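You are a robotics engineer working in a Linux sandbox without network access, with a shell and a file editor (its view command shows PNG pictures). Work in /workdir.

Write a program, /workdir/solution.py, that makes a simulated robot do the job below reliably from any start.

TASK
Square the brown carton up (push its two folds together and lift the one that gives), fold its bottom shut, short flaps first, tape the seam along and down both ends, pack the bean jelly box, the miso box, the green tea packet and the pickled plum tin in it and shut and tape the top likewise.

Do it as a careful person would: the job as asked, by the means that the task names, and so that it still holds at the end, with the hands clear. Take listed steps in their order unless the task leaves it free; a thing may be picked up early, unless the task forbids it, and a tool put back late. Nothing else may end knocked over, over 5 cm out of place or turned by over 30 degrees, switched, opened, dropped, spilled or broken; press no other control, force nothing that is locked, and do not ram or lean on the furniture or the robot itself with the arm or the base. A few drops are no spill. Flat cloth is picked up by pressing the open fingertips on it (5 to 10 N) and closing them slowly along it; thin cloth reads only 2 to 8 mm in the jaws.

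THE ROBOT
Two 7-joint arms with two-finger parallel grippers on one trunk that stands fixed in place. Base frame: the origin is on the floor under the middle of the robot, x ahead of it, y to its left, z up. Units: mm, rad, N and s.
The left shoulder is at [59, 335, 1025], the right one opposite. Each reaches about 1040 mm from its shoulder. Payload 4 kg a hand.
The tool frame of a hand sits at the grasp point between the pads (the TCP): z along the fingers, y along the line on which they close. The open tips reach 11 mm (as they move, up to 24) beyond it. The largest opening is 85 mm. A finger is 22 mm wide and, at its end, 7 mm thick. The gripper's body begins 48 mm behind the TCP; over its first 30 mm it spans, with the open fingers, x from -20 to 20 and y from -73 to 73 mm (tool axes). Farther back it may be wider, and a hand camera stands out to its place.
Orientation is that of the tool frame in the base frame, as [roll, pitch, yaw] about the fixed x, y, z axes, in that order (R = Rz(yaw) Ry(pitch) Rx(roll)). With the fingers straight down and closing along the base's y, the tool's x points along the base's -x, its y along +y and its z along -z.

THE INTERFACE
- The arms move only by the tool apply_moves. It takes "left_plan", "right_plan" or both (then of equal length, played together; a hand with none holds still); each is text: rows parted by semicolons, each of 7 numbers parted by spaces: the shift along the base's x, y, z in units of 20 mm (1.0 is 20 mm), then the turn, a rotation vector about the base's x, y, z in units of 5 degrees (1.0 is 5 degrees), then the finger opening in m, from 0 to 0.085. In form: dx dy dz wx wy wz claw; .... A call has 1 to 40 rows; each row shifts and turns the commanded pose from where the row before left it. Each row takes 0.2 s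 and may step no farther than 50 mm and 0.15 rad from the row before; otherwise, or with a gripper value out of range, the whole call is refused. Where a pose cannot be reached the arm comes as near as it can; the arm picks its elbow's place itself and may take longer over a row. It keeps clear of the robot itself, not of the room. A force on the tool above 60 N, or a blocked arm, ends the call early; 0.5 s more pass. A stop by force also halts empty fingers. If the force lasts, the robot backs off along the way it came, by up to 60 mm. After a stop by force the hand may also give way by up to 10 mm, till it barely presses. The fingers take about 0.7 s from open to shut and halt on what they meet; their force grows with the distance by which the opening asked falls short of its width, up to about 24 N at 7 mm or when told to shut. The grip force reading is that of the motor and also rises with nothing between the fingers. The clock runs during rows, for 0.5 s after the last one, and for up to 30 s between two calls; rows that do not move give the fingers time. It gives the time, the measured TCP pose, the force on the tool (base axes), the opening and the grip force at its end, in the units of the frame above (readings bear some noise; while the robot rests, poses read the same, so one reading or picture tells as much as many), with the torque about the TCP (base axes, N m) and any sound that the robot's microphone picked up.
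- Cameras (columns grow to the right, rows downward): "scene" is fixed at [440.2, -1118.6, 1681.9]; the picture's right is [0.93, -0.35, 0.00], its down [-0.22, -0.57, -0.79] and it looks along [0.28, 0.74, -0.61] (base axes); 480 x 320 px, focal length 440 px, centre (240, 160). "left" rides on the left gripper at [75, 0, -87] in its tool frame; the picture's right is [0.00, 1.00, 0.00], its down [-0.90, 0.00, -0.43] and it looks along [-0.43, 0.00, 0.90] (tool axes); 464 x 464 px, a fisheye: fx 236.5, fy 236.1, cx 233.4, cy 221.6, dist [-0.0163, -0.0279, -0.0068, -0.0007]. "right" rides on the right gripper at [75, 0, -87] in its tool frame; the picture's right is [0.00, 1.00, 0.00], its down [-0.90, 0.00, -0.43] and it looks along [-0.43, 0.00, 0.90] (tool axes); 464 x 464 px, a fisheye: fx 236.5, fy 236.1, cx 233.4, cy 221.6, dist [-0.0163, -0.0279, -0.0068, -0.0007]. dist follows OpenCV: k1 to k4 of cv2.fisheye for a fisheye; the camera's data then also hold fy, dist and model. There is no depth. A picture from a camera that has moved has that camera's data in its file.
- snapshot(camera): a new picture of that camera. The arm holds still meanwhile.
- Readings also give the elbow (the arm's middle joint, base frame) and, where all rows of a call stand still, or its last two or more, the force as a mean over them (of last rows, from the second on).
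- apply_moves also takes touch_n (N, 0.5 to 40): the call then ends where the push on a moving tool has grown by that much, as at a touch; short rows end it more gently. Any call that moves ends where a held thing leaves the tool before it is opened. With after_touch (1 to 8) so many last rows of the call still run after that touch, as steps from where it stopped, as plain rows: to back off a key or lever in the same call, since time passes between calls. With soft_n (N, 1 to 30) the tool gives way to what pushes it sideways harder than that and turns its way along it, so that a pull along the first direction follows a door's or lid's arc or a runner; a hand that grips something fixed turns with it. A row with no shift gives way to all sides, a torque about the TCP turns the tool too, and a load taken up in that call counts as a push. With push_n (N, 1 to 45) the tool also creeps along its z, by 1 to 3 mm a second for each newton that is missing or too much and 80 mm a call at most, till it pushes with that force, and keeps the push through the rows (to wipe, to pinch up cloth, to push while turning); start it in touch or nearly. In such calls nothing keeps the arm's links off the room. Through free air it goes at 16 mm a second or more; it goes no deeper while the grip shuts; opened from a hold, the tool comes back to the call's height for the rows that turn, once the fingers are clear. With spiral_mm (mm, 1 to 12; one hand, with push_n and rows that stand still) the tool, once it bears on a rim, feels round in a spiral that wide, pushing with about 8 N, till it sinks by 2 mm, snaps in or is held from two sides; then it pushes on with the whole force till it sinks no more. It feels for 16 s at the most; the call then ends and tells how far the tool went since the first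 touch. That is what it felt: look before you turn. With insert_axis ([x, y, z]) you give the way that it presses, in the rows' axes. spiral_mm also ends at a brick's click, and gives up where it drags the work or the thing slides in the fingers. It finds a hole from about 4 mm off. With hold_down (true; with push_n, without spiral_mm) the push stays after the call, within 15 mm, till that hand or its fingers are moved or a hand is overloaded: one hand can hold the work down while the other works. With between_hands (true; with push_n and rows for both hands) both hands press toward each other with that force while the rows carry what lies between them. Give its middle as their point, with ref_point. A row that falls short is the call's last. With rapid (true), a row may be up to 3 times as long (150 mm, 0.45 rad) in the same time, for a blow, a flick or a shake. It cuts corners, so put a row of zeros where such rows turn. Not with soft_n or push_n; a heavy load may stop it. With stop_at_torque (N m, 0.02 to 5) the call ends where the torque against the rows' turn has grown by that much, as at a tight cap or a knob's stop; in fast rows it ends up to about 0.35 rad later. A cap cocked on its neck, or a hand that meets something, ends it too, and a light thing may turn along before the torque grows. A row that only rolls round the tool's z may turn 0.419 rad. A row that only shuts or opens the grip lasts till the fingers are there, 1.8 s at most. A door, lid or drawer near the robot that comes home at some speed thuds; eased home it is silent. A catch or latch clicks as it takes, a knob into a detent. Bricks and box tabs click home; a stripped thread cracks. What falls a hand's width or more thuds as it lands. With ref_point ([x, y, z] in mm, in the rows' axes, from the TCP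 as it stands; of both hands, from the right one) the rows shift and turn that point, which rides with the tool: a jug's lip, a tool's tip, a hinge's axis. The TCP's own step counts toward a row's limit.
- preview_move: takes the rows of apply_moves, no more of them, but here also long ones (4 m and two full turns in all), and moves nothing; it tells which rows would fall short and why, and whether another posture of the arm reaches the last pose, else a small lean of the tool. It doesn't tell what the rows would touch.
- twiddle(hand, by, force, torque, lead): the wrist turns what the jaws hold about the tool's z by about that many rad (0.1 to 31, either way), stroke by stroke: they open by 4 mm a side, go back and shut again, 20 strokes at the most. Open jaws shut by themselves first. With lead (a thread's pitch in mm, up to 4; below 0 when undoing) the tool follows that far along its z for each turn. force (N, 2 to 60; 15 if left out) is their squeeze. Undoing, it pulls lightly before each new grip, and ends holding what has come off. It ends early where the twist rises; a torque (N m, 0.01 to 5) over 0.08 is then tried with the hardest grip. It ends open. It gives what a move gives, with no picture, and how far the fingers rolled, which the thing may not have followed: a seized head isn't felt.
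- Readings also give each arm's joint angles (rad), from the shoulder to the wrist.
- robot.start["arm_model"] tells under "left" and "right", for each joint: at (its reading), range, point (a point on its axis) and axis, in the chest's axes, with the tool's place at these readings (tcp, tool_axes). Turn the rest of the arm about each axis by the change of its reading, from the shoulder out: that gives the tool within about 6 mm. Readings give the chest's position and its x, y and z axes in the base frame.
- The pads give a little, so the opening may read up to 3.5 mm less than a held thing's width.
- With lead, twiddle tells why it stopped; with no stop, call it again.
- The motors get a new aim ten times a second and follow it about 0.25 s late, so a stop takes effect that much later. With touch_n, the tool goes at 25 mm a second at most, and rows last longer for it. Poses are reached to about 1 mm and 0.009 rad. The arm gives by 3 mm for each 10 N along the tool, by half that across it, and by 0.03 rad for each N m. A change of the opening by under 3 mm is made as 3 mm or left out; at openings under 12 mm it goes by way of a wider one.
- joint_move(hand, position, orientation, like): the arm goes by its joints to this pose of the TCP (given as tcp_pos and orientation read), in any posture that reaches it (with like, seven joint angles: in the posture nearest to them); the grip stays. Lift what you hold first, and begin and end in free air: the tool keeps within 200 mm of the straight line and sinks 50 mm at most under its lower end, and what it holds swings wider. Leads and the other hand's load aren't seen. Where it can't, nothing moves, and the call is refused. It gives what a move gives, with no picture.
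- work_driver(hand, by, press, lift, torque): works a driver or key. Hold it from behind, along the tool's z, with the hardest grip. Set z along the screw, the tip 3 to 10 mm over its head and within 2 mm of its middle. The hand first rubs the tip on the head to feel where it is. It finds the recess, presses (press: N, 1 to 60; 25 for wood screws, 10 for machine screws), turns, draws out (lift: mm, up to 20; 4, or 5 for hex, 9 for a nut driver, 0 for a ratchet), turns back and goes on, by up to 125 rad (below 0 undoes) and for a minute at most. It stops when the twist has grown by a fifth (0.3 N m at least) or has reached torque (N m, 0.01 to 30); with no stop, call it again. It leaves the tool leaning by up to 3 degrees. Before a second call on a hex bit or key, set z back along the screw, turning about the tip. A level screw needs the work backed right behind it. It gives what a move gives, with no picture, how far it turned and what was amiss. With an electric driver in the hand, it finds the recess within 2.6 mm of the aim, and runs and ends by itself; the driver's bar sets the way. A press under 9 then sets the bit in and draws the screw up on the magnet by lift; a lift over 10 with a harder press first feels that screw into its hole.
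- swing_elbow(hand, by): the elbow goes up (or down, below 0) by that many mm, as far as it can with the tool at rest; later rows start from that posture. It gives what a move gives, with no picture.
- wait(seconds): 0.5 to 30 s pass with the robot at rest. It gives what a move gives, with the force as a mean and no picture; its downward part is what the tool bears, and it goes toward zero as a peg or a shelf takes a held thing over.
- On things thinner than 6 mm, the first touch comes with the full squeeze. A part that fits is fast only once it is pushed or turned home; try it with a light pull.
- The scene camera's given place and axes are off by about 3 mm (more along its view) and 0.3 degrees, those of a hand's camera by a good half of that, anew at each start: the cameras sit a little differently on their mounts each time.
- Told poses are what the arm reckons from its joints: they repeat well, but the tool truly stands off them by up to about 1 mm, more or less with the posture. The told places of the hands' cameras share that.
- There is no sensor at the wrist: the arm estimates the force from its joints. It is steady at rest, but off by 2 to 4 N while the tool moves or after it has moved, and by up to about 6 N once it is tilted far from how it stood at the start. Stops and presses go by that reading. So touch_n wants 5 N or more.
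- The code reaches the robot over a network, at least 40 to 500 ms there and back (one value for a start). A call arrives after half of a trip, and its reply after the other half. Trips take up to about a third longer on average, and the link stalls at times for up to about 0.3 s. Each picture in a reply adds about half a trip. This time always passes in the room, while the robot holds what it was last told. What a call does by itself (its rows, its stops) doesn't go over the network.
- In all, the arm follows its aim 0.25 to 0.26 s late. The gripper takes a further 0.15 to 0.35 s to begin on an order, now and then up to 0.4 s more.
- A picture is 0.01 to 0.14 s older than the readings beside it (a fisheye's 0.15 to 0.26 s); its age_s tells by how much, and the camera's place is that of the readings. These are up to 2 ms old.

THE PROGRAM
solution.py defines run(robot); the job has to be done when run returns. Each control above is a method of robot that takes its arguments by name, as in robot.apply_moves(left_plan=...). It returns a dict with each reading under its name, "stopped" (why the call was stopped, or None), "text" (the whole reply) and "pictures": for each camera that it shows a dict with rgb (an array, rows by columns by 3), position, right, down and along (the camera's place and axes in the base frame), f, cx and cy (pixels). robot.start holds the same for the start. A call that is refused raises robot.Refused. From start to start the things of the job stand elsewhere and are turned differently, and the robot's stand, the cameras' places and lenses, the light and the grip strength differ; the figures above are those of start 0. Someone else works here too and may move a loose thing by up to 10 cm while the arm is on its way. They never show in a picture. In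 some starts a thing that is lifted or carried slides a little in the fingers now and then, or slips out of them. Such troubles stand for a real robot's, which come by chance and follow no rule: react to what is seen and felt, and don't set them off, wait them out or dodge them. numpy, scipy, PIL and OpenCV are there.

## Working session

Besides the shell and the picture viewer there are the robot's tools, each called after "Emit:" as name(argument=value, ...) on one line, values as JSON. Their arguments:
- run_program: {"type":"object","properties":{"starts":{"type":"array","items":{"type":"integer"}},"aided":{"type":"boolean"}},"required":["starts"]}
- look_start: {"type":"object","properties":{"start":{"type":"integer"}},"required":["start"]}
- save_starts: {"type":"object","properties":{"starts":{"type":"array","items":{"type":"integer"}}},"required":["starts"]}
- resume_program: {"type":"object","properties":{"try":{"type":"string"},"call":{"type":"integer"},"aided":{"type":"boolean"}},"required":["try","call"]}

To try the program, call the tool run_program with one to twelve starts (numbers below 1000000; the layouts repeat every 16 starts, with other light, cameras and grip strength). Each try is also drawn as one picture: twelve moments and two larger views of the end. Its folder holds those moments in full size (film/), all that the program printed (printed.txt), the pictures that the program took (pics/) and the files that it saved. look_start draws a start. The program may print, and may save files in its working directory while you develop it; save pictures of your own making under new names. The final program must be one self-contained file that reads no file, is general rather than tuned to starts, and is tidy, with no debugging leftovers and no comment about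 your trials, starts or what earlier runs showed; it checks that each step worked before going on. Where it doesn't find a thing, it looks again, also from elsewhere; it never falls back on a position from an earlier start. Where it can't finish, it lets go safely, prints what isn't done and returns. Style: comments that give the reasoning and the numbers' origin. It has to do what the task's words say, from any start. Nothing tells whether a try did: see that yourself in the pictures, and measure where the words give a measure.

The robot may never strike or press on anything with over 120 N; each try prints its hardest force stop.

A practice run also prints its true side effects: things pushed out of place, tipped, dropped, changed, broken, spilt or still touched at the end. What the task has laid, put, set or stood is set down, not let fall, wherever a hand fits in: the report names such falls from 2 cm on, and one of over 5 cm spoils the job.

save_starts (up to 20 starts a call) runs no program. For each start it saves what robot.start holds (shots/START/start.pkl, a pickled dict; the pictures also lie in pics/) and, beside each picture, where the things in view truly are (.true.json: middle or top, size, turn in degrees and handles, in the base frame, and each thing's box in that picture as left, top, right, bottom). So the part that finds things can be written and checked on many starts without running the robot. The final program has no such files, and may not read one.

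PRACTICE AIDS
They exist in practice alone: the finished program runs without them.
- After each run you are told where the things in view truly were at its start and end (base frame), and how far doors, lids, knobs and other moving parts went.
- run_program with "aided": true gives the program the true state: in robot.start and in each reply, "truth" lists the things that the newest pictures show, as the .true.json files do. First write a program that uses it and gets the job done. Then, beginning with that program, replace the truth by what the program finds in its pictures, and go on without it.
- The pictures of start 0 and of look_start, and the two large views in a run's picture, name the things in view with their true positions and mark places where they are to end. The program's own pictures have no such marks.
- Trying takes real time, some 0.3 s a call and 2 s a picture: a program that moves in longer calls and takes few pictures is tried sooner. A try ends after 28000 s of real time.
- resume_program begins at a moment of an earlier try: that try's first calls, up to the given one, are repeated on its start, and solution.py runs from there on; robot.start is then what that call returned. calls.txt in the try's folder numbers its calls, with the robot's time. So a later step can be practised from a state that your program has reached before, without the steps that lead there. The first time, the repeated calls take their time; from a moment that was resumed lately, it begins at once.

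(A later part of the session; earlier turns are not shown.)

```bash
cd /workdir; cat src/20_body.py; cat dev/overlay.py; cat dev/build.py
```

```text
# ---------------------------------------------------------------------------------------
# The robot's body, as balls: rows of x, y, z, radius, and the room that is wanted round it.
# ---------------------------------------------------------------------------------------

TIP_WIDTH, TIP_THICK = 22.0, 7.3
WRIST = 310.0               # from the wrist's centre to the TCP, by the arm model
REACH = (245.0, 728.0)      # from the shoulder to the wrist's centre, at the elbow's two limits
BENT = 0.42                 # a wrist that is bent by this much (rad) is well clear of straight


def tip_reach(gap):
    """How far the tips stand beyond the TCP: 11 mm when open, 23.5 when shut, on an arc."""
    return np.interp(gap, [0, 20, 40, 60, 85], [23.5, 23.3, 22, 18.5, 11])


# Tool frame. The camera's outer face (x = 96) and the box opposite (x = -52.5) were measured
# by touch, the rest in pictures of the hand.
HAND_BODY = np.array(
    [(0, y, -64, 19, 10) for y in (-18, 0, 18)]
    + [(0, 0, -102, 34, 14), (0, 0, -130, 38, 16), (0, 0, -165, 44, 20), (56, 0, -112, 17, 14)]
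    + [(x, y, z, 9, 10) for x, z in ((70, -90), (87, -91), (87, -107)) for y in (-12, 12)]
    + [(-42, y, z, 10.5, 10) for y in (-15, 15) for z in (-93, -110)]
    + [(x, y, -152, 24, 14) for x, y in ((58, -34), (58, 0), (58, 34), (28, -28), (28, 28))]
    + [(0, 0, z, 47, 25) for z in (-205, -250)], float)


def hand_balls(gap):
    """The hand at an opening. The tips' balls are mere points, as tips are meant to touch."""
    end, pad = tip_reach(gap), gap / 2 + TIP_THICK / 2
    crank = np.interp(gap, [0, 40, 60, 85], [39, 18, 8, -7])    # the linkage's first link, 32 mm long
    knuckle, knuckle_z = 30.6 + 31.7 * cosd(crank), -83.5 + 31.7 * sind(crank)
    joint, joint_z = gap / 2 + 25, end - 51
    finger = [(7.3, pad, end - 3.7, 0, 3.6), (7.3, pad, end - 15, 2, 3.6), (7.3, pad + 1, end - 28, 4, 3.6),
              (6, pad + 7, end - 40, 8, 5), (7, joint, joint_z, 7, 7),
              (7, (joint + knuckle) / 2, (joint_z + knuckle_z) / 2, 7, 8), (7, knuckle, knuckle_z, 7, 8)]
    both = [(sx * x, sy * y, z, r, room) for x, y, z, r, room in finger for sx in (-1, 1) for sy in (-1, 1)]
    return np.vstack([both, HAND_BODY])


# The links: (from joint, to joint, share of the way, radius, room). The elbow wants the most
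# room, since the robot picks its place itself and may differ a little from the plan.
LINKS = np.array([(1, 3, 0.4, 52, 25), (1, 3, 0.6, 48, 30), (1, 3, 0.8, 52, 40), (1, 3, 1.0, 64, 45),
                  (3, 5, 0.3, 50, 40), (3, 5, 0.55, 48, 35), (3, 5, 0.8, 48, 30), (3, 5, 1.0, 55, 30)])


class Arm:
    """One arm's kinematics, for many postures at once."""

    def __init__(self, start, hand):
        model = start["arm_model"][hand]
        chest = np.array(start["chest position"], float)
        axes = Rotation.from_matrix(np.array(start["chest axes"], float).T).as_matrix()
        self.at = np.array(model["at"])
        self.low, self.high = np.array(model["range"]).T
        self.points = np.array(model["point"]) @ axes.T + chest
        self.axes = unit(np.array(model["axis"]) @ axes.T)
        self.tcp = axes @ np.array(model["tcp"]) + chest
        self.tool = axes @ Rotation.from_matrix(np.array(model["tool_axes"]).T).as_matrix()
        self.shoulder = self.points[1]
        self.load = np.zeros((0, 5))    # what the hand holds, as balls in the tool frame

    def forward(self, q):
        """The TCP, the tool's axes, and a point on and the direction of each joint's axis."""
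        spins = turn(self.axes, np.degrees(q - self.at))
        spin, shift = np.tile(np.eye(3), (len(q), 1, 1)), np.zeros((len(q), 3))
        points, axes = np.empty((2, len(q), 7, 3))
        for i in range(7):
            points[:, i], axes[:, i] = spin @ self.points[i] + shift, spin @ self.axes[i]
            spin = spin @ spins[:, i]
            shift = points[:, i] - spin @ self.points[i]
        return spin @ self.tcp + shift, spin @ self.tool, points, axes

    def track(self, q, place, tool, rounds, damping=1e-4):
        """Goes to a pose with the least joint motion, as the robot does in its rows.

        Gives the postures, what is left of the error (mm; a rad counts as 300), and the joints' places.
        """
        for left in range(rounds, -1, -1):
            now, axes, points, joint_axes = self.forward(q)
            spin = tool @ flip(axes)
            skew = (spin - flip(spin))[:, [2, 0, 1], [1, 2, 0]] / 2
            angle = np.arctan2(norm(skew), (np.trace(spin, axis1=1, axis2=2) - 1) / 2)
            error = np.hstack([(place - now) / 1000, 0.3 * skew * col(angle / (norm(skew) + 1e-9))])
            if not left:
                return q, norm(error) * 1000, points
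            jac = np.concatenate([np.cross(joint_axes, now[:, None] - points) / 1000, joint_axes * 0.3], 2)
            step = apply(jac, np.linalg.solve(flip(jac) @ jac + damping * np.eye(6), col(error))[..., 0])
            q = q + step * np.minimum(1, 0.6 / (np.abs(step).max(1, keepdims=True) + 1e-9))

    def stretch(self, place, tool):
        """How well a pose lies within reach: 1 is comfortable, 0 is at the limit."""
        span = norm(place - WRIST * tool[..., 2] - self.shoulder)
        return np.minimum((REACH[1] - span) / 30, (span - REACH[0]) / 40)

    def ease(self, q, through=False):
        """The same for the joints' limits and the straight postures, which the robot doesn't like to pass."""
        limits = np.delete(np.minimum(q - self.low, self.high - q), 3, 1) / (0.4, 0.3, 0.4, 0.4, 0.2, 0.5)
        return np.min([limits.min(1), np.abs(q[:, 5]) / 0.3 + through, q[:, 1] / 0.15, q[:, 3] / 0.15], 0)

    @staticmethod
    def elbow_rise(points):
        """How far the elbow stands above the line from shoulder to wrist. joint_move shuns less than 35 mm."""
        line, upper = unit(points[:, 5] - points[:, 1]), points[:, 3] - points[:, 1]
        return upper[:, 2] - line[:, 2] * dot(upper, line)

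    def spare(self, points, place):
        """The torque (N m) that the shoulder has left. With the arm's masses (kg) put at the elbow, the wrist
        and the TCP, it sags from 34 on; that takes the tape gun's 0.4 kg at the end of a nearly level arm.
        """
        elbow, wrist, tcp = points[:, 3] - self.shoulder, points[:, 5] - self.shoulder, place - self.shoulder
        return 34 - 9.81e-3 * dot(2.0 * elbow + 1.9 * wrist + (1.5 if len(self.load) else 1.1) * tcp, unit(level(elbow)))

    def hand(self, gap):
        return np.vstack([hand_balls(gap), self.load])

    @staticmethod
    def links(points):
        a, b = LINKS[:, :2].astype(int).T
        return points[:, a] + (points[:, b] - points[:, a]) * LINKS[:, 2:3]

    def body(self, q, gap):
        """The centres of all balls for each posture (links first), and their radius and room."""
        place, tool, points, _ = self.forward(q)
        hand = self.hand(gap)
        centres = np.concatenate([self.links(points), place[:, None] + hand[:, :3] @ flip(tool)], 1)
        return centres, np.vstack([LINKS[:, 3:], hand[:, 3:]])

    def balls(self, q, gap):
        """One posture, as rows of x, y, z, radius."""
        centres, sizes = self.body(q[None], gap)
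        return np.hstack([centres[0], sizes[:, :1]])


def aim(azimuth, lean, roll=0):
    """Tool axes for a hand that leans from upright toward an azimuth.

    With no roll the fingers close along a level line and the camera is on the upper side.
    """
    upright = np.column_stack([-X, Y, -Z])
    return turn(Z, azimuth) @ turn(Y, lean) @ upright @ turn(Z, roll)


def touch(point, tool, gap, toward, finger=0):
    """The pose in which the tips, going toward a direction, first meet something at a point.

    finger is +1 or -1 for the one finger on that side of the tool's y, or 0 for both.
    Within 5 degrees of flat, the middle of an edge counts instead of its corner.
    """
    lead = np.clip(12 * apply(flip(tool), toward), -1, 1)
    middle = finger * (gap + TIP_THICK) / 2
    half = np.where(finger == 0, gap / 2 + TIP_THICK, TIP_THICK / 2)
    corner = vec(lead[..., 0] * TIP_WIDTH / 2, middle + lead[..., 1] * half, tip_reach(gap))
    return Pose(point - apply(tool, corner), tool, gap)


class Pose:
    """A hand's place, axes and opening.

    press is added to the place only when the move is made: the arm is springy (about
    0.75 mm for each N), so aiming past a surface sets the force on it.
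    """

    def __init__(self, place, tool, gap, press=np.zeros(3)):
        self.place, self.tool, self.gap, self.press = place, tool, gap, press

    def __add__(self, shift):
        return Pose(self.place + shift, self.tool, self.gap, self.press)

    def __sub__(self, shift):
        return self + -shift

    def pressing(self, press):
        return Pose(self.place, self.tool, self.gap, press)

    def opened(self, gap):
        return Pose(self.place, self.tool, gap, self.press)

    def back(self, length):
        """Drawn back along the fingers."""
        return self - self.tool[..., 2] * length

    def carried(self, spin, start, end):
        """Moved with a thing that turns by spin while its point start goes to end."""
        return Pose(end + apply(spin, self.place - start), spin @ self.tool, self.gap, apply(spin, self.press))


# ================= DEV OVERLAY =================
import pickle, time, json, base64, traceback
np.set_printoptions(precision=1, suppress=True, linewidth=220)
_log=open('log.txt','w') if not globals().get('MOCK') else None
def log(*a):
    s=' '.join(str(x) for x in a)
    if _log: _log.write(s+'\n'); _log.flush()
    else: LOG.append(s)
A=lambda *a:np.array(a,float)
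_call=Bot.call
def call(self,control,**kw):
    q0=np.round(self.joints(kw['hand']),2).tolist() if 'hand' in kw else 0
    try: _call(self,control,**kw)
    except Slipped: self.n+=1; log('   SLIPPED at call',self.n,control,self.last['stopped'],{h:(self.place(h),self.gap(h)) for h in HANDS}); raise
    except Exception as e: log('   REFUSED',control,str(e)[:60],kw.get('hand'),q0,np.round(kw.get('like',0),2).tolist()); raise
    self.n=getattr(self,'n',0)+1
    known=('clock','left_','right_','chest','left joints','right joints','stops so far')
    ex=' | '.join(l.split('; the commanded')[0] for l in self.last['text'].split('\n') if l and not l.startswith(known))
    if control=='joint_move':
        e=np.abs(self.joints(kw['hand'])-kw['like']).max()
        if e>.35 or self.last['stopped']: log('   jm',kw['hand'],'off by %.2f'%e,q0,np.round(kw['like'],2).tolist(),np.round(self.joints(kw['hand']),2).tolist(),ex[:150])
    elif control=='apply_moves': self.ex=getattr(self,'ex','')+ex
Bot.call=call
_go=Bot.go
def go(self,ways,*a,**kw):
    self.ex=''
    try: return _go(self,ways,*a,**kw)
    finally:
        if VERBOSE and (getattr(self,'tag','') not in('','near','leave') or self.ex or max(norm(self.place(h)-ways[h][-1].place) for h in ways)>3): log('  %3d %5.0f %-9s'%(self.n,self.last['clock'],getattr(self,'tag','')[:9]),' '.join('%s e%s F%s g%.0f%s'%(h[0].upper(),np.round(self.place(h)-ways[h][-1].place).astype(int),np.round(self.force(h)).astype(int),self.gap(h),self.qd.get(h,'')) for h in ways),self.ex[:130])
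        self.tag=''; self.qd={}
Bot.go=go; Bot.qd={}
_play=Bot.play
def play(self,plan,*st,**kw):
    st=[s_ for s_ in st if s_ in plan.stages]
    if not st: return False
    if len(st)>1 and set(st[:-1])&set(FILM):
        for s_ in st: r=play(self,plan,s_,**kw)
        return r
    self.tag='+'.join(st); r=_play(self,plan,*st,**kw)
    k=max(i for i,s in enumerate(plan.stages) if s in st)
    for h in [kw['only']] if kw.get('only') else plan.ways:
        d=np.abs(self.joints(h)-plan.joints[h][k]).max()
        if d>.25: log('      joints of',h,'off plan by %.2f'%d,np.round(self.joints(h),2).tolist(),np.round(plan.joints[h][k],2).tolist())
    if set(st)&set(FILM): self.job.film(st)
    return r
Bot.play=play
def explain(p,bot):
    out=[]; name=lambda k:next(s for s in p.stages[k:] if s)+str(k)
    if not p.best:
        for h,way in p.ways.items():
            arm=bot.arms[h]; sc=np.minimum(1,np.min([arm.stretch(q.place+q.press,q.tool) for q in way],0)); t=[h,'reach',int((sc>.05).sum())]
            for k in range(len(way)):
                al=np.flatnonzero(sc>.05)
                if not len(al): break
                c,r,w=p.placed(arm,h,k,al); v=(distance(c,p.solids[k])-r)/w; sc[al]=np.minimum(sc[al],v.min(1)); n=int((sc>.05).sum())
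                if n<.6*len(al):
                    i=v.min(1).argmax(); j=v[i].argmin(); t+=[name(k),n,'b%s s%d'%(arm.hand(way[k].gap)[j,:3].astype(int),np.argmin([distance(c[i,j][None],x[None])[0] for x in p.solids[k]]))]
            out.append(' '.join(map(str,t)))
        return ' ; '.join(out)
    B={}
    for h,way in p.ways.items():
        arm=bot.arms[h]; i=p.best[h]; B[h]=[]
        for k,q in enumerate(way):
            c,sz=arm.body(p.joints[h][k][None],q.gap); c=c[0]; B[h].append((c,sz)); v=(distance(c,p.solids[k])-sz[:,0])/sz[:,1]; j=v.argmin()
            bn=lambda j:'link%d'%j if j<len(LINKS) else str(arm.hand(q.gap)[j-len(LINKS),:3].astype(int))
            out+=[(v[j],'%s %s %s s%d'%(h[0],name(k),bn(j),np.argmin([distance(c[j][None],x[None])[0] for x in p.solids[k]]))),(arm.stretch((q.place+q.press)[i],q.tool[i]),h[0]+' reach '+name(k)),(arm.ease(p.joints[h][k][None],h in p.through)[0],h[0]+' ease '+name(k)+str(np.round(p.joints[h][k],1)))]
            still=([bot.balls(OTHER[h])]+[b for f,b in p.other.items() if f<=k])[-1]
            if len(p.ways)==1 and still is not None:
                v=(distance_to_balls(c,still)-8-sz[:,0])/sz[:,1]; out.append((v.min(),'%s still %s %s'%(h[0],name(k),bn(v.argmin()))))
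    if len(B)==2:
        for k,((c,s_),(d,t)) in enumerate(zip(B['left'],B['right'])):
            v=(cdist(c,d)-s_[:,:1]-t[:,0]-8)/np.maximum(s_[:,1:],t[:,1]); i,j=np.unravel_index(v.argmin(),v.shape); out.append((v.min(),'apart %s %s-%s'%(name(k),'link%d'%i if i<8 else bot.arms['left'].hand(p.ways['left'][k].gap)[i-8,:3].astype(int),'link%d'%j if j<8 else bot.arms['right'].hand(p.ways['right'][k].gap)[j-8,:3].astype(int))))
    seen=set(); r=[]
    for v,t in sorted(out):
        key=t[:5] if t.split()[1] in('reach','ease','still') or t.startswith('apart') else t[0]
        if key not in seen and len(r)<3 and v<1: seen.add(key); r.append('%.2f %s'%(v,t))
    return ' ; '.join(r)
_choose=Plan.choose
def choose(self,bot):
    _choose(self,bot); t='%.2f'%self.score if self.best else 'reach'
    if self.parent or self.count>1000: bot.tried[-1]+='>'+t; bot.plans[-1]=max(self,bot.plans[-1],key=lambda p:p.merit)
    else: bot.tried.append(t); bot.plans.append(self)
    return self
Plan.choose=choose
_best=best_plan
def best_plan(bot,what,plans,*a):
    bot.tried=[]; bot.plans=[]; t=time.time()
    try: p=_best(bot,what,plans,*a)
    except Trouble:
        log(' PLAN FAIL',what,bot.tried)
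        for q in bot.plans[:6]: log('      why:',explain(q,bot))
        raise
    d=lambda h:(lambda z:'%s az%d ln%d'%(h[0],bearing(-z),np.degrees(np.arccos(-z[2]))))(p.ways[h][len(p.stages)//2].tool[p.best[h]][:,2])
    if what!='stand back' or p.score<.7: log(' plan',what,'=%.2f'%p.score,' '.join(bot.tried),'%.0fs'%(time.time()-t),[d(h) for h in p.ways])
    if p.score<.7: log('      why:',explain(p,bot))
    bot.plan=p; return p
def record(self,cam):
    b=self.bot; b.cur={t['name']:t for t in b.last.get('truth',[])}
    if b.n!=b.Tn+1: b.T={}
    b.Tn=b.n; b.T.update(b.cur)
    pickle.dump(dict(n=b.n,cam=cam,step=self.stepname,pic={k:v for k,v in b.last['pictures'][cam].items() if k!='rgb'},jpg=cv2.imencode('.png',b.last['pictures'][cam]['rgb'])[1],truth=b.cur,
        q={h:b.joints(h) for h in HANDS},gap={h:b.gap(h) for h in HANDS},state=state(self)),open('shot%03d.pkl'%b.n,'wb')); return b.cur
def snap(self,cam): self.bot.call('snapshot',camera=cam); return record(self,cam)
_view=Scene.view
def view(self,hand): v=_view(self,hand); record(self,hand); return v
Scene.view=view
def flaps_text(T):
    return ' '.join('%s=%g'%(''.join(w[:2] for w in n.split()[2:]),t['now']) for n,t in T.items() if 'now' in t and (n.endswith('left wall') or 'flap' in n and abs(t['now'])>.9))
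def film(self,st):
    T=snap(self,'scene'); c=truth_carton(T); o=''
    if c is not None:
        c=renamed(c,self.carton); d=(c.centre-self.carton.centre)@self.carton.axes; o='off %s %s'%(np.round(d).astype(int),np.round(np.degrees(rotvec(self.carton.axes.T@c.axes))).astype(int))
    log('      ##',flaps_text(T),o)
Job.film=film
def truth_carton(T,old=None):
    from scipy.optimize import least_squares
    P={n[13:]:t for n,t in T.items() if n.startswith('brown carton ') and 'pivot' in t}; names=('front','left','back','right')
    if len(P)<3 or not any('wall' in n for n in P) or not any('flap' in n for n in P): return None
    w=next(n for n in P if 'wall' in n); skew=P[w]['now']; skew=180-skew if w=='back wall' else skew
    flaps=np.array([[P.get('%s %s flap'%(n,m),{}).get('now',np.nan) for n in names] for m in('bottom','top')],float)
    def res(x):
        c=Carton(x[:3],Rotation.from_rotvec(x[3:]).as_matrix(),skew); r=[]
        for n,t in P.items():
            i=names.index(n.split()[0]); mid,out,_,_=c.wall(i)
            if 'wall' in n: r+=[mid+out*CARD/2-t['centre'],(-c.axes[:,2]-t['axis'])*100]
            else:
                e=int('top' in n); r+=[c.flap(i,e)[0]+out*CARD/2-t['pivot'],(np.cross(out,c.axes[:,2])*(2*e-1)-t['axis'])*100]
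        return np.concatenate(r)
    up=-unit(A(*P[w]['axis'])); o=np.cross(up,[.3,.5,.81])
    f=min((least_squares(res,np.r_[P[w]['centre'],rotvec(frame(up,turn(up,a)@o))],max_nfev=15) for a in(0,120,240)),key=lambda f:f.cost)
    if np.abs(f.fun).max()>4: log('   truth fit residual',np.abs(f.fun).max())
    return Carton(f.x[:3],Rotation.from_rotvec(f.x[3:]).as_matrix(),skew,flaps)
def renamed(c,old):
    """the same carton in the naming nearest to old"""
    best=None
    for sa,su in itertools.product((1,-1),repeat=2):
        al,up=c.axes[:,0]*sa,c.axes[:,2]*su; ax=np.column_stack([al,np.cross(up,al),up]); f=c.flaps[::su]
        f=f[:,[0 if sa*su>0 else 2,1 if sa>0 else 3,2 if sa*su>0 else 0,3 if sa>0 else 1]]
        o=Carton(c.centre,ax,c.skew if su>0 else 180-c.skew,f); s=np.trace(ax.T@old.axes)
        if best is None or s>best[0]: best=s,o
    o=best[1]; o.flaps=np.where(np.isnan(o.flaps),old.flaps,o.flaps); return o
def change(a,b): return norm(a.centre-b.centre),np.degrees(norm(rotvec(a.axes@b.axes.T)))
def true_thing(name,t):
    c=A(*t['centre'])
    return Thing(GUN if 'gun' in name else TRAY if 'tray' in name else name,c,turn(Z,t['yaw'])@turn(Y,t['tilt']))
def vs_truth(self,t):
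    T=self.bot.T; I=lambda v:np.round(v).astype(int)
    if t.name=='carton':
        c=truth_carton(T)
        if c is None: return '(no truth)',0
        c=renamed(c,t); e=t.centre-c.centre; a=np.degrees(norm(rotvec(t.axes@c.axes.T))); df=np.abs(np.clip(c.flaps,-5,90)-np.clip(t.flaps,-5,90)).max()
        return 'err %s %.0fdeg skew %.1f/%.1f'%(I(e),a,t.skew,c.skew)+(' flaps %s/%s'%(I(t.flaps).tolist(),I(c.flaps).tolist()) if df>5 else ''),max(norm(e)/4.5,a/2,abs(t.skew-c.skew)/2,df/8)
    x=T.get({GUN:'red tape gun',TRAY:'green tray'}.get(t.name,t.name))
    if not x: return '(no truth)',0
    e=t.centre-x['centre']; a=wrap(bearing(t.axes[:,0])-x['yaw'],360 if t.name==GUN else .01 if t.name==TIN else 180)
    return 'err %s %.0fdeg tilt %g'%(I(e),a,x['tilt']),max(norm(e)/4.5,abs(a)/3)
_find=find
def find(*a):
    t,f=_find(*a); JOB[0].bot.fit='%.2f/%.0f/%.1f'%(f.support,f.worth,f.grasp)
    if not f.convincing(): log('      unconvincing',t.name,'call',JOB[0].bot.n,JOB[0].bot.fit,vs_truth(JOB[0],t)[0])
    return t,f
JOB=[]
def watch(name,which):
    f=getattr(Scene,name)
    def g(self,*a,**k):
        old=which(self,*a); r=f(self,*a,**k); t=which(self,*a); txt,bad=vs_truth(self,t); d=change(t,old)
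        if bad>1 or d[0]>6 or d[1]>3 or name=='see_flaps': log('   %s%s %s call %d moved %.0fmm %.0fdeg %s %s'%('!!'*int(bad>2),name,t.name,self.bot.n,*d,txt,self.bot.fit))
        return r
    setattr(Scene,name,g)
def held_gun(self,*a):
    b=self.bot; ax=b.tool('right')@self.grip[1].T; return Thing(GUN,b.place('right')-ax@self.grip[0],ax)
_grip=Scene.see_grip
def see_grip(self):
    r=_grip(self); t=self.bot.T.get('red tape gun'); g=self.grip
    log('   grip call %d place %s slant %.0f stayed %s centre err %s'%(self.bot.n,g[0],np.degrees(np.arctan2(-g[1][2,2],g[1][0,2])),r,t and np.round((held_gun(self).centre-t['centre'])@held_gun(self).axes))); return r
_survey=Scene.survey
def survey(self):
    _survey(self); r=self.room; log('room',r.corner,r.yaw,self.greys)
    for t in [self.carton,*self.things.values()]:
        txt,bad=vs_truth(self,t)
        if bad>1: log('   survey',t.name,txt)
if not MOCK:
    watch('see_carton',lambda s,*a:s.carton); watch('see_flaps',lambda s,*a:s.carton); watch('see_thing',lambda s,n,*a:s.things[n]); Scene.see_grip=see_grip; Scene.survey=survey
def state(job):
    def plain(o):
        if isinstance(o,(Carton,Thing,Room,Pose)): return ('@',type(o).__name__,plain(o.__dict__))
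        if isinstance(o,dict): return {k:plain(v) for k,v in o.items()}
        return o
    return plain({**{k:v for k,v in job.__dict__.items() if k not in('bot','folds')},'_told':job.bot.told,'_carry':job.bot.carrying,'_n':job.bot.n})
def restore(job,s):
    def back(o):
        if isinstance(o,tuple) and len(o)==3 and isinstance(o[0],str) and o[0]=='@':
            x=object.__new__(globals()[o[1]]); x.__dict__.update(back(o[2])); return x
        if isinstance(o,dict): return {k:back(v) for k,v in o.items()}
        return o
    s=back(s); b=job.bot; b.told,b.carrying,b.n=s.pop('_told'),s.pop('_carry'),s.pop('_n'); job.__dict__.update(s); job.hold_gun(s.get('grip'))
_init,_steps,_run=Job.__init__,Job.steps,run
def init(job,robot):
    first=0
    if RESUME: first,s,start=pickle.loads(base64.b64decode(RESUME)); robot.start.update(start)
    _init(job,robot); b=job.bot; b.n=0; b.job=job; b.T={}; b.Tn=-1; b.fit=''; b.first=first; JOB[:]=[job]; job.stepname=''
    if RESUME: restore(job,s)
def save(job,k,name=None):
    if not MOCK: pickle.dump((k,state(job),{x:job.bot.robot.start[x] for x in('arm_model','chest position','chest axes')}),open('state%02d.pkl'%(name or k),'wb'))
AFTER={}
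def steps(job):
    def wrapped(k,name,step):
        def f():
            b=job.bot; again=job.stepname==name and getattr(b,'k',-1)==k; b.k=k
            if not again: save(job,k)
            log('== %d %s  call %d  t=%.0f%s'%(k,name,b.n,b.last['clock'],' AGAIN'*again)); job.stepname=name
            try: step()
            except Exception as e:
                log('FAILED',k,name,'call',b.n,repr(e)[:200],'' if isinstance(e,Trouble) else traceback.format_exc()[-700:]); b.fails=getattr(b,'fails',0)+1; save(job,k,50+b.fails)
                if MOCK: raise RuntimeError
                raise
            if k==1: log('   spot',job.spot,job.seam)
            if k in AFTER and not MOCK: AFTER[k](job)
        return name,f
    return [wrapped(k,*s) for k,s in enumerate(_steps(job))][job.bot.first:LAST+1]
Job.__init__,Job.steps=init,steps
print=lambda *a:log('PRINT',*a)
def run(robot):
    try: _run(robot)
    except Exception:
        if not MOCK: log('CRASH',traceback.format_exc()[-500:])
        return
    job=JOB[0]; b=job.bot; save(job,min(LAST,98)+1); log('== END call %d t=%.0f'%(b.n,b.last['clock']),{w:b.heard.count(w) for w in('rip','snap')})

_route=find_route
def find_route(arm,start,goal,*a):
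    r=_route(arm,start,goal,*a)
    if r is None: log('   no route',np.round(start,2).tolist(),np.round(goal,2).tolist())
    return r
import sys,glob,base64,argparse,pickle,py_compile
def source(): return ''.join(open(f).read() for f in sorted(glob.glob('/workdir/src/*.py')))
def dev(last=99,truth=True,resume='',film=(),verbose=True,mock=False,extra=''):
    return source()+'\nLAST=%d; TRUTH=%r; RESUME=%r; FILM=%r; VERBOSE=%r; MOCK=%r; LOG=[]\n'%(last,truth,resume,tuple(film),verbose,mock)+open('/workdir/dev/overlay.py').read()+extra
if __name__=='__main__':
    a=argparse.ArgumentParser(); a.add_argument('--final',action='store_true'); a.add_argument('--last',type=int,default=99); a.add_argument('--see',action='store_true'); a.add_argument('--resume',nargs=2); a.add_argument('--film',default=''); a.add_argument('--extra'); a=a.parse_args()
    r=''
    if a.resume:
        rr=a.resume[0].split('_'); d=glob.glob('/workdir/runs/%03d_*%s'%(int(rr[0]),'start'+rr[1] if rr[1:] else ''))[0]; raw=open(d+'/state%02d.pkl'%int(a.resume[1]),'rb').read(); r=base64.b64encode(raw).decode(); print(d.split('/')[-1],'call',pickle.loads(raw)[1]['_n'])
    open('/workdir/solution.py','w').write(source() if a.final else dev(a.last,not a.see,r,a.film.split(','),extra=open(a.extra).read() if a.extra else ''))
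    py_compile.compile('/workdir/solution.py',doraise=True)
```

```bash
cd /workdir; cp -r src tmp/src_ctx12a; cat src/30_things.py | sed -n 1,110p; ls dev; cat dev/logs.sh
```

```text
# ---------------------------------------------------------------------------------------
# The things of the job. Their sizes are the makers' and were checked in pictures.
# ---------------------------------------------------------------------------------------

TABLE = 740.0
LONG, WIDE, HIGH, FLAP, CARD = 220.0, 150.0, 101.0, 76.0, 3.2   # the carton, inside; its flaps; its card
SUNK = 4.0      # the short flaps' creases lie this much lower, so that the long flaps shut over them
SLOT = 3.0      # what is cut away at each side of a flap


class Carton:
    """Its axes run along the long walls, across them, and toward the end whose flaps are flaps[1].

    Walls 0 to 3 face -across, +along, +across and -along. skew is the angle between a long
    and a short wall (2 when flat, 90 when square); a flap is at 0 when open and 90 when shut.
    """

    name, colours = "carton", ["card"] * 12

    def __init__(self, centre, axes, skew, flaps=None):
        self.centre, self.axes, self.skew = centre, axes, skew
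        self.flaps = np.zeros((2, 4)) if flaps is None else flaps

    def but(self, **changes):
        other = copy.copy(self)
        other.__dict__.update(changes)
        return other

    def folded(self, walls, angle):
        """With the upper flaps of these walls at that angle."""
        flaps = self.flaps.copy()
        flaps[1, walls] = angle
        return self.but(flaps=flaps)

    def wall(self, i):
        """The middle of a wall's inner face, its outward direction, and half its length and height."""
        along, across, _ = self.axes.T
        sign = 1 if i in (1, 2) else -1
        if i % 2:
            out = along * sind(self.skew) + across * cosd(self.skew)
            return self.centre + sign * along * LONG / 2, sign * out, WIDE / 2, HIGH / 2 - SUNK
        short = across * sind(self.skew) - along * cosd(self.skew)
        return self.centre + sign * short * WIDE / 2, sign * across, LONG / 2, HIGH / 2

    def flap(self, i, end=1):
        """The middle of a flap's crease, the direction to its tip, and the way its outer face looks."""
        middle, out, _, height = self.wall(i)
        up, angle = self.axes[:, 2] * (2 * end - 1), self.flaps[end, i]
        return middle + up * height, up * cosd(angle) - out * sind(angle), out * cosd(angle) + up * sind(angle)

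    def on_flap(self, i, radius, shift):
        """A point on an upper flap's outer face, radius from its crease, and the way into that face."""
        crease, tip, out = self.flap(i)
        return crease + col(radius) * tip + CARD * out + shift, -out

    def solids(self):
        """For each wall: the wall, its flaps[0] and its flaps[1]."""
        plates = []
        for i in range(4):
            middle, out, length, height = self.wall(i)
            plates.append(solid(middle + out * CARD / 2, frame(out, self.axes[:, 2]), (length, height, CARD / 2)))
            for end in (0, 1):
                crease, tip, out = self.flap(i, end)
                plates.append(solid(crease + tip * FLAP / 2 + out * CARD / 2, frame(out, tip),
                                    (length - SLOT, FLAP / 2, CARD / 2)))
        return np.vstack(plates)

    looks = solids

    def moved(self, numbers):
        """Shifted along x and y, turned about the upright, and skewed, unless it lies flat."""
        carton = self.turned(turn(Z, numbers[2]), self.centre + level(numbers))
        return carton.but(skew=self.skew + numbers[3] * (self.skew > 5)).resting()

    def resting(self):
        return self.but(centre=self.centre + Z * (TABLE - corners(self.solids())[..., 2].min()))

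    def turned(self, spin, centre):
        return self.but(centre=centre, axes=spin @ self.axes)

    def facing(self, yaw):
        """The same standing carton, named so that flaps[1] are the upper ones and along is nearest to yaw."""
        along, across, up = self.axes.T
        flaps, skew = self.flaps, self.skew
        if up[2] < 0:
            across, up, flaps, skew = -across, -up, flaps[::-1, [2, 1, 0, 3]], 180 - skew
        if along @ heading(yaw) < 0:
            along, across, flaps = -along, -across, flaps[:, [2, 3, 0, 1]]
        return Carton(self.centre, np.column_stack([along, across, up]), skew, flaps)


def block(size, centre=(0, 0, 0), yaw=0):
    return solid(np.array(centre, float), turn(Z, yaw), np.array(size, float) / 2)


def drum(diameter, height, centre=(0, 0, 0), count=4):
    """An upright cylinder, as so many crossed blocks."""
    return np.vstack([block((diameter, diameter * np.tan(np.pi / 2 / count), height), centre, k * 180 / count) for k in range(count)])


GUN, TRAY, TRAY_FLOOR = "tape gun", "tray", 4.0
JELLY, MISO, TEA, TIN = GOODS = ("bean jelly box", "miso box", "green tea packet", "pickled plum tin")

# The tape gun's frame: x from the handle to the head, z up as it lies on its side, 29 mm above the table.
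GUN_HEIGHT, HANDLE_Y = 29.0, -18.0
ROLL, ROLL_RADIUS = np.array([38.0, 9.0, 0.0]), 54.0
ROLLER, ROLLER_RADIUS = np.array([142.0, -50.5, 0.0]), 12.0
HANDLE = block((130, 22, 34), (-88, HANDLE_Y, 0))
base.py
base0.py
brief.sh
build.py
data.py
geo.py
kin.py
last.sh
lay.py
layouts
load.py
log.sh
logs.sh
mk.sh
mock.py
mont.py
multi.py
overlay.py
plan_view.py
room.py
rooms.json
shots.py
spots.py
sub.py
tips.py
#!/bin/bash
# logs of the last run (all starts), from step $1 on
n=$(ls /workdir/runs | tail -1 | cut -c1-3); n=${3:-$n}
for d in /workdir/runs/${n}_*; do echo "#### $d"; awk -v k=${1:-0} '/^== [0-9]/{on=($2>=k)} /^FAILED/{on=1} on' $d/log.txt | cut -c1-${2:-200}; done
```

```bash
cd /workdir; cat src/60_vision.py
```

```text
# ---------------------------------------------------------------------------------------
# Seeing
# ---------------------------------------------------------------------------------------

# A tint is (log red/green, log green/blue) less that of the grey mat, which takes out shade and colour cast.
# For each colour, as measured in pictures: its tint's direction, how far that may be off, and its least size.
COLOURS = {"card": (60, 24, 0.16), "orange": (54, 18, 0.3), "red": (-1, 18, 0.28), "purple": (-38, 16, 0.2),
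           "green": (136, 36, 0.08), "deep green": (133, 18, 0.3)}
GREY, WOOD = np.array([0.08, 0.12]), np.array([0.21, 0.26])     # the mat itself, to within 0.17; the table's tint


class View:
    """A picture, its camera, and how far along each pixel's ray the robot is in the way."""

    def __init__(self, picture, robot_balls=(), grey=GREY):
        self.rgb = np.asarray(picture["rgb"])[..., :3].astype(np.float32)
        self.place = np.array(picture["position"], float)
        self.axes = np.column_stack([picture[k] for k in ("right", "down", "along")]).astype(float)
        self.focal = np.array([picture["f"], picture.get("fy", picture["f"])])
        self.middle = np.array([picture["cx"], picture["cy"]]) - 0.5    # counted from the first pixel's middle
        self.dist = np.array(picture["dist"]) if picture.get("model") == "fisheye" else None

        # The cameras squeeze what is nearly white together; the second term draws it apart again.
        smooth = cv2.GaussianBlur(self.rgb, (0, 0), 0.9)
        logs = np.log(smooth + 6) - 0.15 * np.log(1.04 - smooth / 255)
        self.raw_tint = logs[..., :2] - logs[..., 1:]
        self.against(grey)
        # Shadows have edges too, so brightness counts for less than tint.
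        features = np.dstack([self.raw_tint, logs.mean(2) / 3])
        self.slopes = np.gradient(features, axis=1), np.gradient(features, axis=0)

        self.free = np.full(self.rgb.shape[:2], 1e4, np.float32)
        for *centre, radius in sorted(robot_balls, key=lambda ball: -norm(ball[:3] - self.place)):
            away, radius = norm(centre - self.place), max(radius + 4, 8)
            if (centre - self.place) @ self.axes[:, 2] > radius + 15:
                pixel = self.project(np.array(centre))[0]
                cv2.circle(self.free, pixel.astype(int), int(1.1 * self.focal[0] * np.arcsin(radius / away)), away - radius, -1)

    def against(self, grey):
        """Works out how much each pixel is like each colour, given the mat's own tint."""
        self.tint = (self.raw_tint - grey).astype(np.float32)
        size, hue = norm(self.tint), bearing(self.tint)
        self.like = {name: np.clip((width - np.abs(hue - middle)) / 8 + 0.5, 0, 1) * np.clip(1.5 * size / least - 1, 0, 1)
                     for name, (middle, width, least) in COLOURS.items()}
        return self

    def grey(self, points):
        """The camera's colour cast, from points all over the table: the mat's is the common tint that goes with the wood's."""
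        pixels, seen = self.shows(points)
        tints = self.sample(self.raw_tint, pixels[seen])
        common = lambda offset, within: (cdist(tints + offset, tints) < within).sum(1)
        return tints[(common(0, 0.025) * (common(WOOD, 0.06) + 5) * (norm(tints - GREY) < 0.2)).argmax()]

    def project(self, points):
        """The pixels of points, and which of them lie in the picture."""
        local = (points - self.place) @ self.axes
        if self.dist is None:
            plane, ahead = local[..., :2] / np.maximum(local[..., 2:], 1), local[..., 2] > 1
        else:
            off = norm(local[..., :2]) + 1e-9
            angle = np.arctan2(off, local[..., 2])
            bent = angle * (1 + np.polyval(np.append(self.dist[::-1], 0), angle ** 2))
            plane, ahead = local[..., :2] * col(bent / off), angle < 1.06    # beyond, the lens's rim is dark
        pixels = self.middle + self.focal * plane
        return pixels, ahead & (pixels > 1).all(-1) & (pixels < np.array(self.rgb.shape[1::-1]) - 2).all(-1)

    def shows(self, points):
        """The same, but leaving out the points that the robot hides."""
        pixels, seen = self.project(points)
        return pixels, seen & (norm(points - self.place) < self.sample(self.free, pixels, cv2.INTER_NEAREST))

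    @staticmethod
    def sample(image, pixels, how=cv2.INTER_LINEAR):
        flat = pixels.reshape(-1, 2).astype(np.float32)
        padded = np.resize(flat, (len(flat) // 1000 + 1, 1000, 2))      # remap takes no very long rows
        values = cv2.remap(image, padded, None, how, borderMode=cv2.BORDER_REPLICATE)
        return values.reshape(-1, *image.shape[2:])[:len(flat)].reshape(*pixels.shape[:-1], *image.shape[2:])

    def likeness(self, pixels, colours):
        """How much the pixels have their colours, which are given along the last axis."""
        like = np.zeros(pixels.shape[:-1])
        for name in set(colours) & set(COLOURS):
            like[..., colours == name] = self.sample(self.like[name], pixels[..., colours == name, :])
        return like

    def cast(self, points, solids):
        """For the rays through points: how far they go till they meet a block, which that is, and its face's normal."""
        axes = solids[:, 3:12].reshape(-1, 3, 3).astype(np.float32)
        start = apply(flip(axes), self.place - solids[:, :3]).T[:, :, None].astype(np.float32)
        way = axes.transpose(2, 0, 1) @ unit(points - self.place).T.astype(np.float32) + 1e-9
        half = np.copysign(solids[:, 12:].T[:, :, None].astype(np.float32), way)
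        enter = (-half - start) / way
        reach = np.where((enter.max(0) < ((half - start) / way).min(0)) & (enter.max(0) > 0), enter.max(0), 1e4)
        first, each = reach.argmin(0), np.arange(len(points))
        return reach[first, each], first, axes[first, :, enter[:, first, each].argmax(0)]


def on_blocks(solids, which, local):
    """Points that are given in their blocks' own frames."""
    return solids[which, :3] + apply(solids[which, 3:12].reshape(-1, 3, 3), local)


def block_edges(solids, step):
    """Points along all edges that aren't very short: their block, their place in its frame, and the edge's direction there."""
    found = []
    for k, half in enumerate(solids[:, 12:]):
        for axis in np.flatnonzero(half > 2.5):
            count = int(np.ceil(2 * half[axis] / step))
            found += [(k, *np.roll((t, a, b), axis) * half, *np.eye(3)[axis])
                      for t in (2 * np.arange(count) + 1) / count - 1 for a in (-1, 1) for b in (-1, 1)]
    found = np.array(found)
    return found[:, 0].astype(int), found[:, 1:4], found[:, 4:]


class Fit:
    """Lays a model over the edges in some views.

    model(numbers) gives its blocks, and colours one colour for each block. The numbers are
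    sought within about spread of those at the start; others are blocks that may hide it.
    """

    OFFSETS = np.arange(-20, 20.1, 0.5)     # mm to either side of an edge of the model

    def __init__(self, views, model, colours, start, spread, others, random):
        self.views, self.model, self.colours, self.others = views, model, np.append(colours, "none"), others
        self.numbers, spread = np.array(start, float), np.array(spread, float)
        solids = model(self.numbers)
        self.edges = block_edges(solids, np.clip(np.ptp(corners(solids), axis=(0, 1)).max() / 22, 5, 14))
        for share, blurs in ((1, (5, 3.5, 2.5, 2)), (0.25, (2, 1.5, 1.5))):
            slopes, marks = self.marks(spread)
            self.support = self.worth = self.grasp = 0.0
            if len(marks) < 10:
                return
            best, each = np.zeros((1, len(spread))), np.arange(len(marks))
            for k, blur in enumerate(blurs):
                blurred = np.minimum(marks @ np.exp(-(self.OFFSETS[:, None] - self.OFFSETS) ** 2 / (2 * blur ** 2)), 1)
                steps = best[random.integers(len(best), size=500)]
                steps[20:] += random.normal(0, share * 0.5 ** k, (480, len(spread)))
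                found = blurred[each, np.clip(np.rint(steps @ slopes * 2).astype(int) + 40, 0, 80)]
                # What the views don't tell stays as it was.
                order = np.argsort(dot(*[steps + (self.numbers - start) / spread] * 2) - found.sum(1))[:12]
                best, found = steps[order], found[order[0]]
            self.numbers = self.numbers + best[:4].mean(0) * spread
        self.support, self.worth = found.mean(), (found - 0.25).sum()
        # How many edge points hold it in the way in which it is least sure; a round thing's turn doesn't count.
        levers = np.array([slope / np.abs(slope).max() for slope in slopes[:3] if np.abs(slope).max() > 1.2])
        self.grasp = np.linalg.eigvalsh(levers * found @ levers.T)[0]

    def convincing(self, support=0.44):
        """Right fits have 0.44 to 0.9 of their edges borne out; wrong ones that line up with some of them, about 0.35."""
        return self.support > support and self.worth > 12 and self.grasp > 2.5

    def marks(self, spread):
        """For each edge point in view: how each number shifts it, and how well the picture's edges beside it would suit."""
        which, local, direction = self.edges
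        solids = self.model(self.numbers)
        points = on_blocks(solids, which, local)
        ways = on_blocks(solids, which, local + direction) - points
        shifts = np.array([on_blocks(self.model(self.numbers + step / 20), which, local) - points for step in np.diag(spread)]) * 20
        everything, slopes, marks = np.vstack([solids, self.others]), [np.zeros((len(spread), 0))], [np.zeros((0, 81))]
        for view in self.views:
            sideways, away = np.cross(ways, unit(points - view.place)), norm(points - view.place)
            use = np.flatnonzero(view.shows(points)[1] & (norm(sideways) > 0.4) & (away > 60) & (away < 800))
            use = use[view.cast(points[use], everything)[0] > away[use] - 2.5]
            # An edge shows where the rays on its two sides meet different colours, slopes or depths.
            sideways = unit(sideways[use])
            (far, one, face), (other_far, two, other_face) = (view.cast(points[use] + sideways * s, everything) for s in (-1.7, 1.7))
            colours = [self.colours[np.where(f < 1e4, np.minimum(k, len(solids)), -1)] for f, k in ((far, one), (other_far, two))]
            real = (colours[0] != colours[1]) | (colours[0] != "none") & ((np.abs(dot(face, other_face)) < 0.8) | (np.abs(far - other_far) > 25))
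            use, sideways = use[real], sideways[real]
            if not len(use):
                continue
            pixels, seen = view.shows(points[use] + self.OFFSETS[:, None, None] * sideways)
            normal = unit(pixels[41] - pixels[39])
            steep = norm(sum(view.sample(slope, pixels) * normal[:, k:k + 1] for k, slope in enumerate(view.slopes)))
            mark = steep ** 2 / (steep ** 2 + 0.015 ** 2) * seen * (steep > np.roll(steep, 1, 0)) * (steep >= np.roll(steep, -1, 0))
            for side, own, beside in ((-1, colours[0][real], colours[1][real]), (1, colours[1][real], colours[0][real])):
                like = view.likeness(pixels + normal * side * 2.5, np.where(own == "none", beside, own))
                mark *= np.where(own == "none", 1 - 0.5 * like, 0.25 + 0.75 * like)
            slopes.append(dot(shifts[:, use], sideways))
            marks.append(mark.T)
        return np.hstack(slopes), np.vstack(marks)


def likely_places(views, solids, colours, centre, reach, swing, random, count):
    """Distinct shifts (up to reach) and turns about centre (up to swing) that fill the blocks' outline, and no more, with their colours."""
    areas, size = solids[:, 12] * solids[:, 13], norm(level(corners(solids) - centre)).mean() / 2
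    which = random.choice(len(solids), 200, p=areas / areas.sum())
    points = on_blocks(solids, which, (solids[which, 12:] + size / 2) * random.uniform(-1, 1, (200, 3)))
    hits = [view.cast(points, solids)[:2] for view in views]
    expected = [(np.where(far < 1e4, 1, -1), np.array(colours)[np.where(far < 1e4, first, which)]) for far, first in hits]

    def rate(moves, some=200):
        placed = centre + level(moves)[:, None] + (points[:some] - centre) @ flip(turn(Z, moves[:, 2]))
        return sum((seen * (view.likeness(pixels, colour[:some]) - 0.5)) @ sign[:some]
                   for view, (sign, colour) in zip(views, expected) for pixels, seen in [view.shows(placed)])

    moves = random.uniform(-1, 1, (4000, 3)) * (reach, reach, swing)
    rates, chosen = rate(moves, 70), []
    for _ in range(count):
        best = moves[rates.argmax()]
        rates[norm((moves - best) * (1, 1, np.radians(size))) < 0.7 * size] = -np.inf
        for step in size / np.array([4, 6, 10, 16]):
            tries = best + np.vstack([0 * Z, random.normal(0, step, (40, 3)) * (1, 1, np.degrees(1 / size))])
            best = tries[rate(tries).argmax()]
        chosen.append(best)
    return chosen


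def find(views, guesses, others, reach, swing, random):
    """The thing that suits the pictures best, and its fit: one of the guesses, shifted up to reach and turned up to swing."""
    def fit(guess, numbers):
        found = Fit(views, lambda n: guess.moved(n).looks(), guess.colours, numbers, (8, 8, 5, 3), others, random)
        return guess.moved(found.numbers), found

    tried = []
    for guess in guesses:
        moves = likely_places(views, guess.looks(), guess.colours, guess.centre, reach, swing, random, 6)
        tried += [fit(guess, (*move, 0)) for move in [0 * Z] + moves]
    # A second fit starts with the right edges in sight, and is no longer drawn toward a poor start.
    expected, *rivals = (fit(thing, np.zeros(4)) for thing, _ in tried[:1] + sorted(tried[1:], key=lambda t: -t[1].worth)[:3])
    rival = max(rivals, key=lambda t: t[1].worth)
    return expected if expected[1].worth > 0.87 * rival[1].worth else rival


def find_room(views):
    """The table's front edge and its end at the side wall.

    The wood is a warmer colour than floor and wall, so in a view from above the two lines are
    those, square to each other, across which the warmth rises the most.
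    """
    step, best = 5, (0, None)
    grid = vec(*np.meshgrid(np.arange(-300, 1500, step), np.arange(-1200, 1200, step), indexing="ij"), TABLE)
    rise, count = 0, 0
    for view in views:
        pixels, seen = view.project(grid)
        colour = cv2.GaussianBlur(view.sample(view.rgb, pixels), (0, 0), 1) + 8
        seen = cv2.erode(seen.astype(np.uint8), np.ones((7, 7)))
        warmth = np.clip(np.log(colour[..., 0] / colour[..., 2]), 0.2, 0.65)
        rise, count = rise + np.stack(np.gradient(warmth), -1) * col(seen), count + seen
    rise = (rise / col(np.maximum(count, 1))).astype(np.float32)
    depth, left = np.meshgrid(np.arange(300, 1250, step), np.arange(-800, 900, step), indexing="ij")
    for yaw in np.arange(-60, 60.1, 1.0):
        deep, leftward = heading(yaw)[:2], heading(yaw + 90)[:2]
        cells = (col(depth) * deep + col(left) * leftward - grid[0, 0, :2]) / step
        turned = cv2.remap(rise, cells[..., ::-1].astype(np.float32), None, cv2.INTER_LINEAR)
        front = np.clip(turned @ deep, -0.03, 0.03)[:80].sum(1)
        row = front.argmax()
        wall = np.clip(-turned @ leftward, -0.03, 0.03)[row:row + 150, 200:].sum(0)
        if front[row] + wall.max() > best[0]:
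            best = front[row] + wall.max(), Room(heading(yaw) * depth[row, 0] + heading(yaw + 90) * left[0, 200 + wall.argmax()], yaw)
    return best[1]
```

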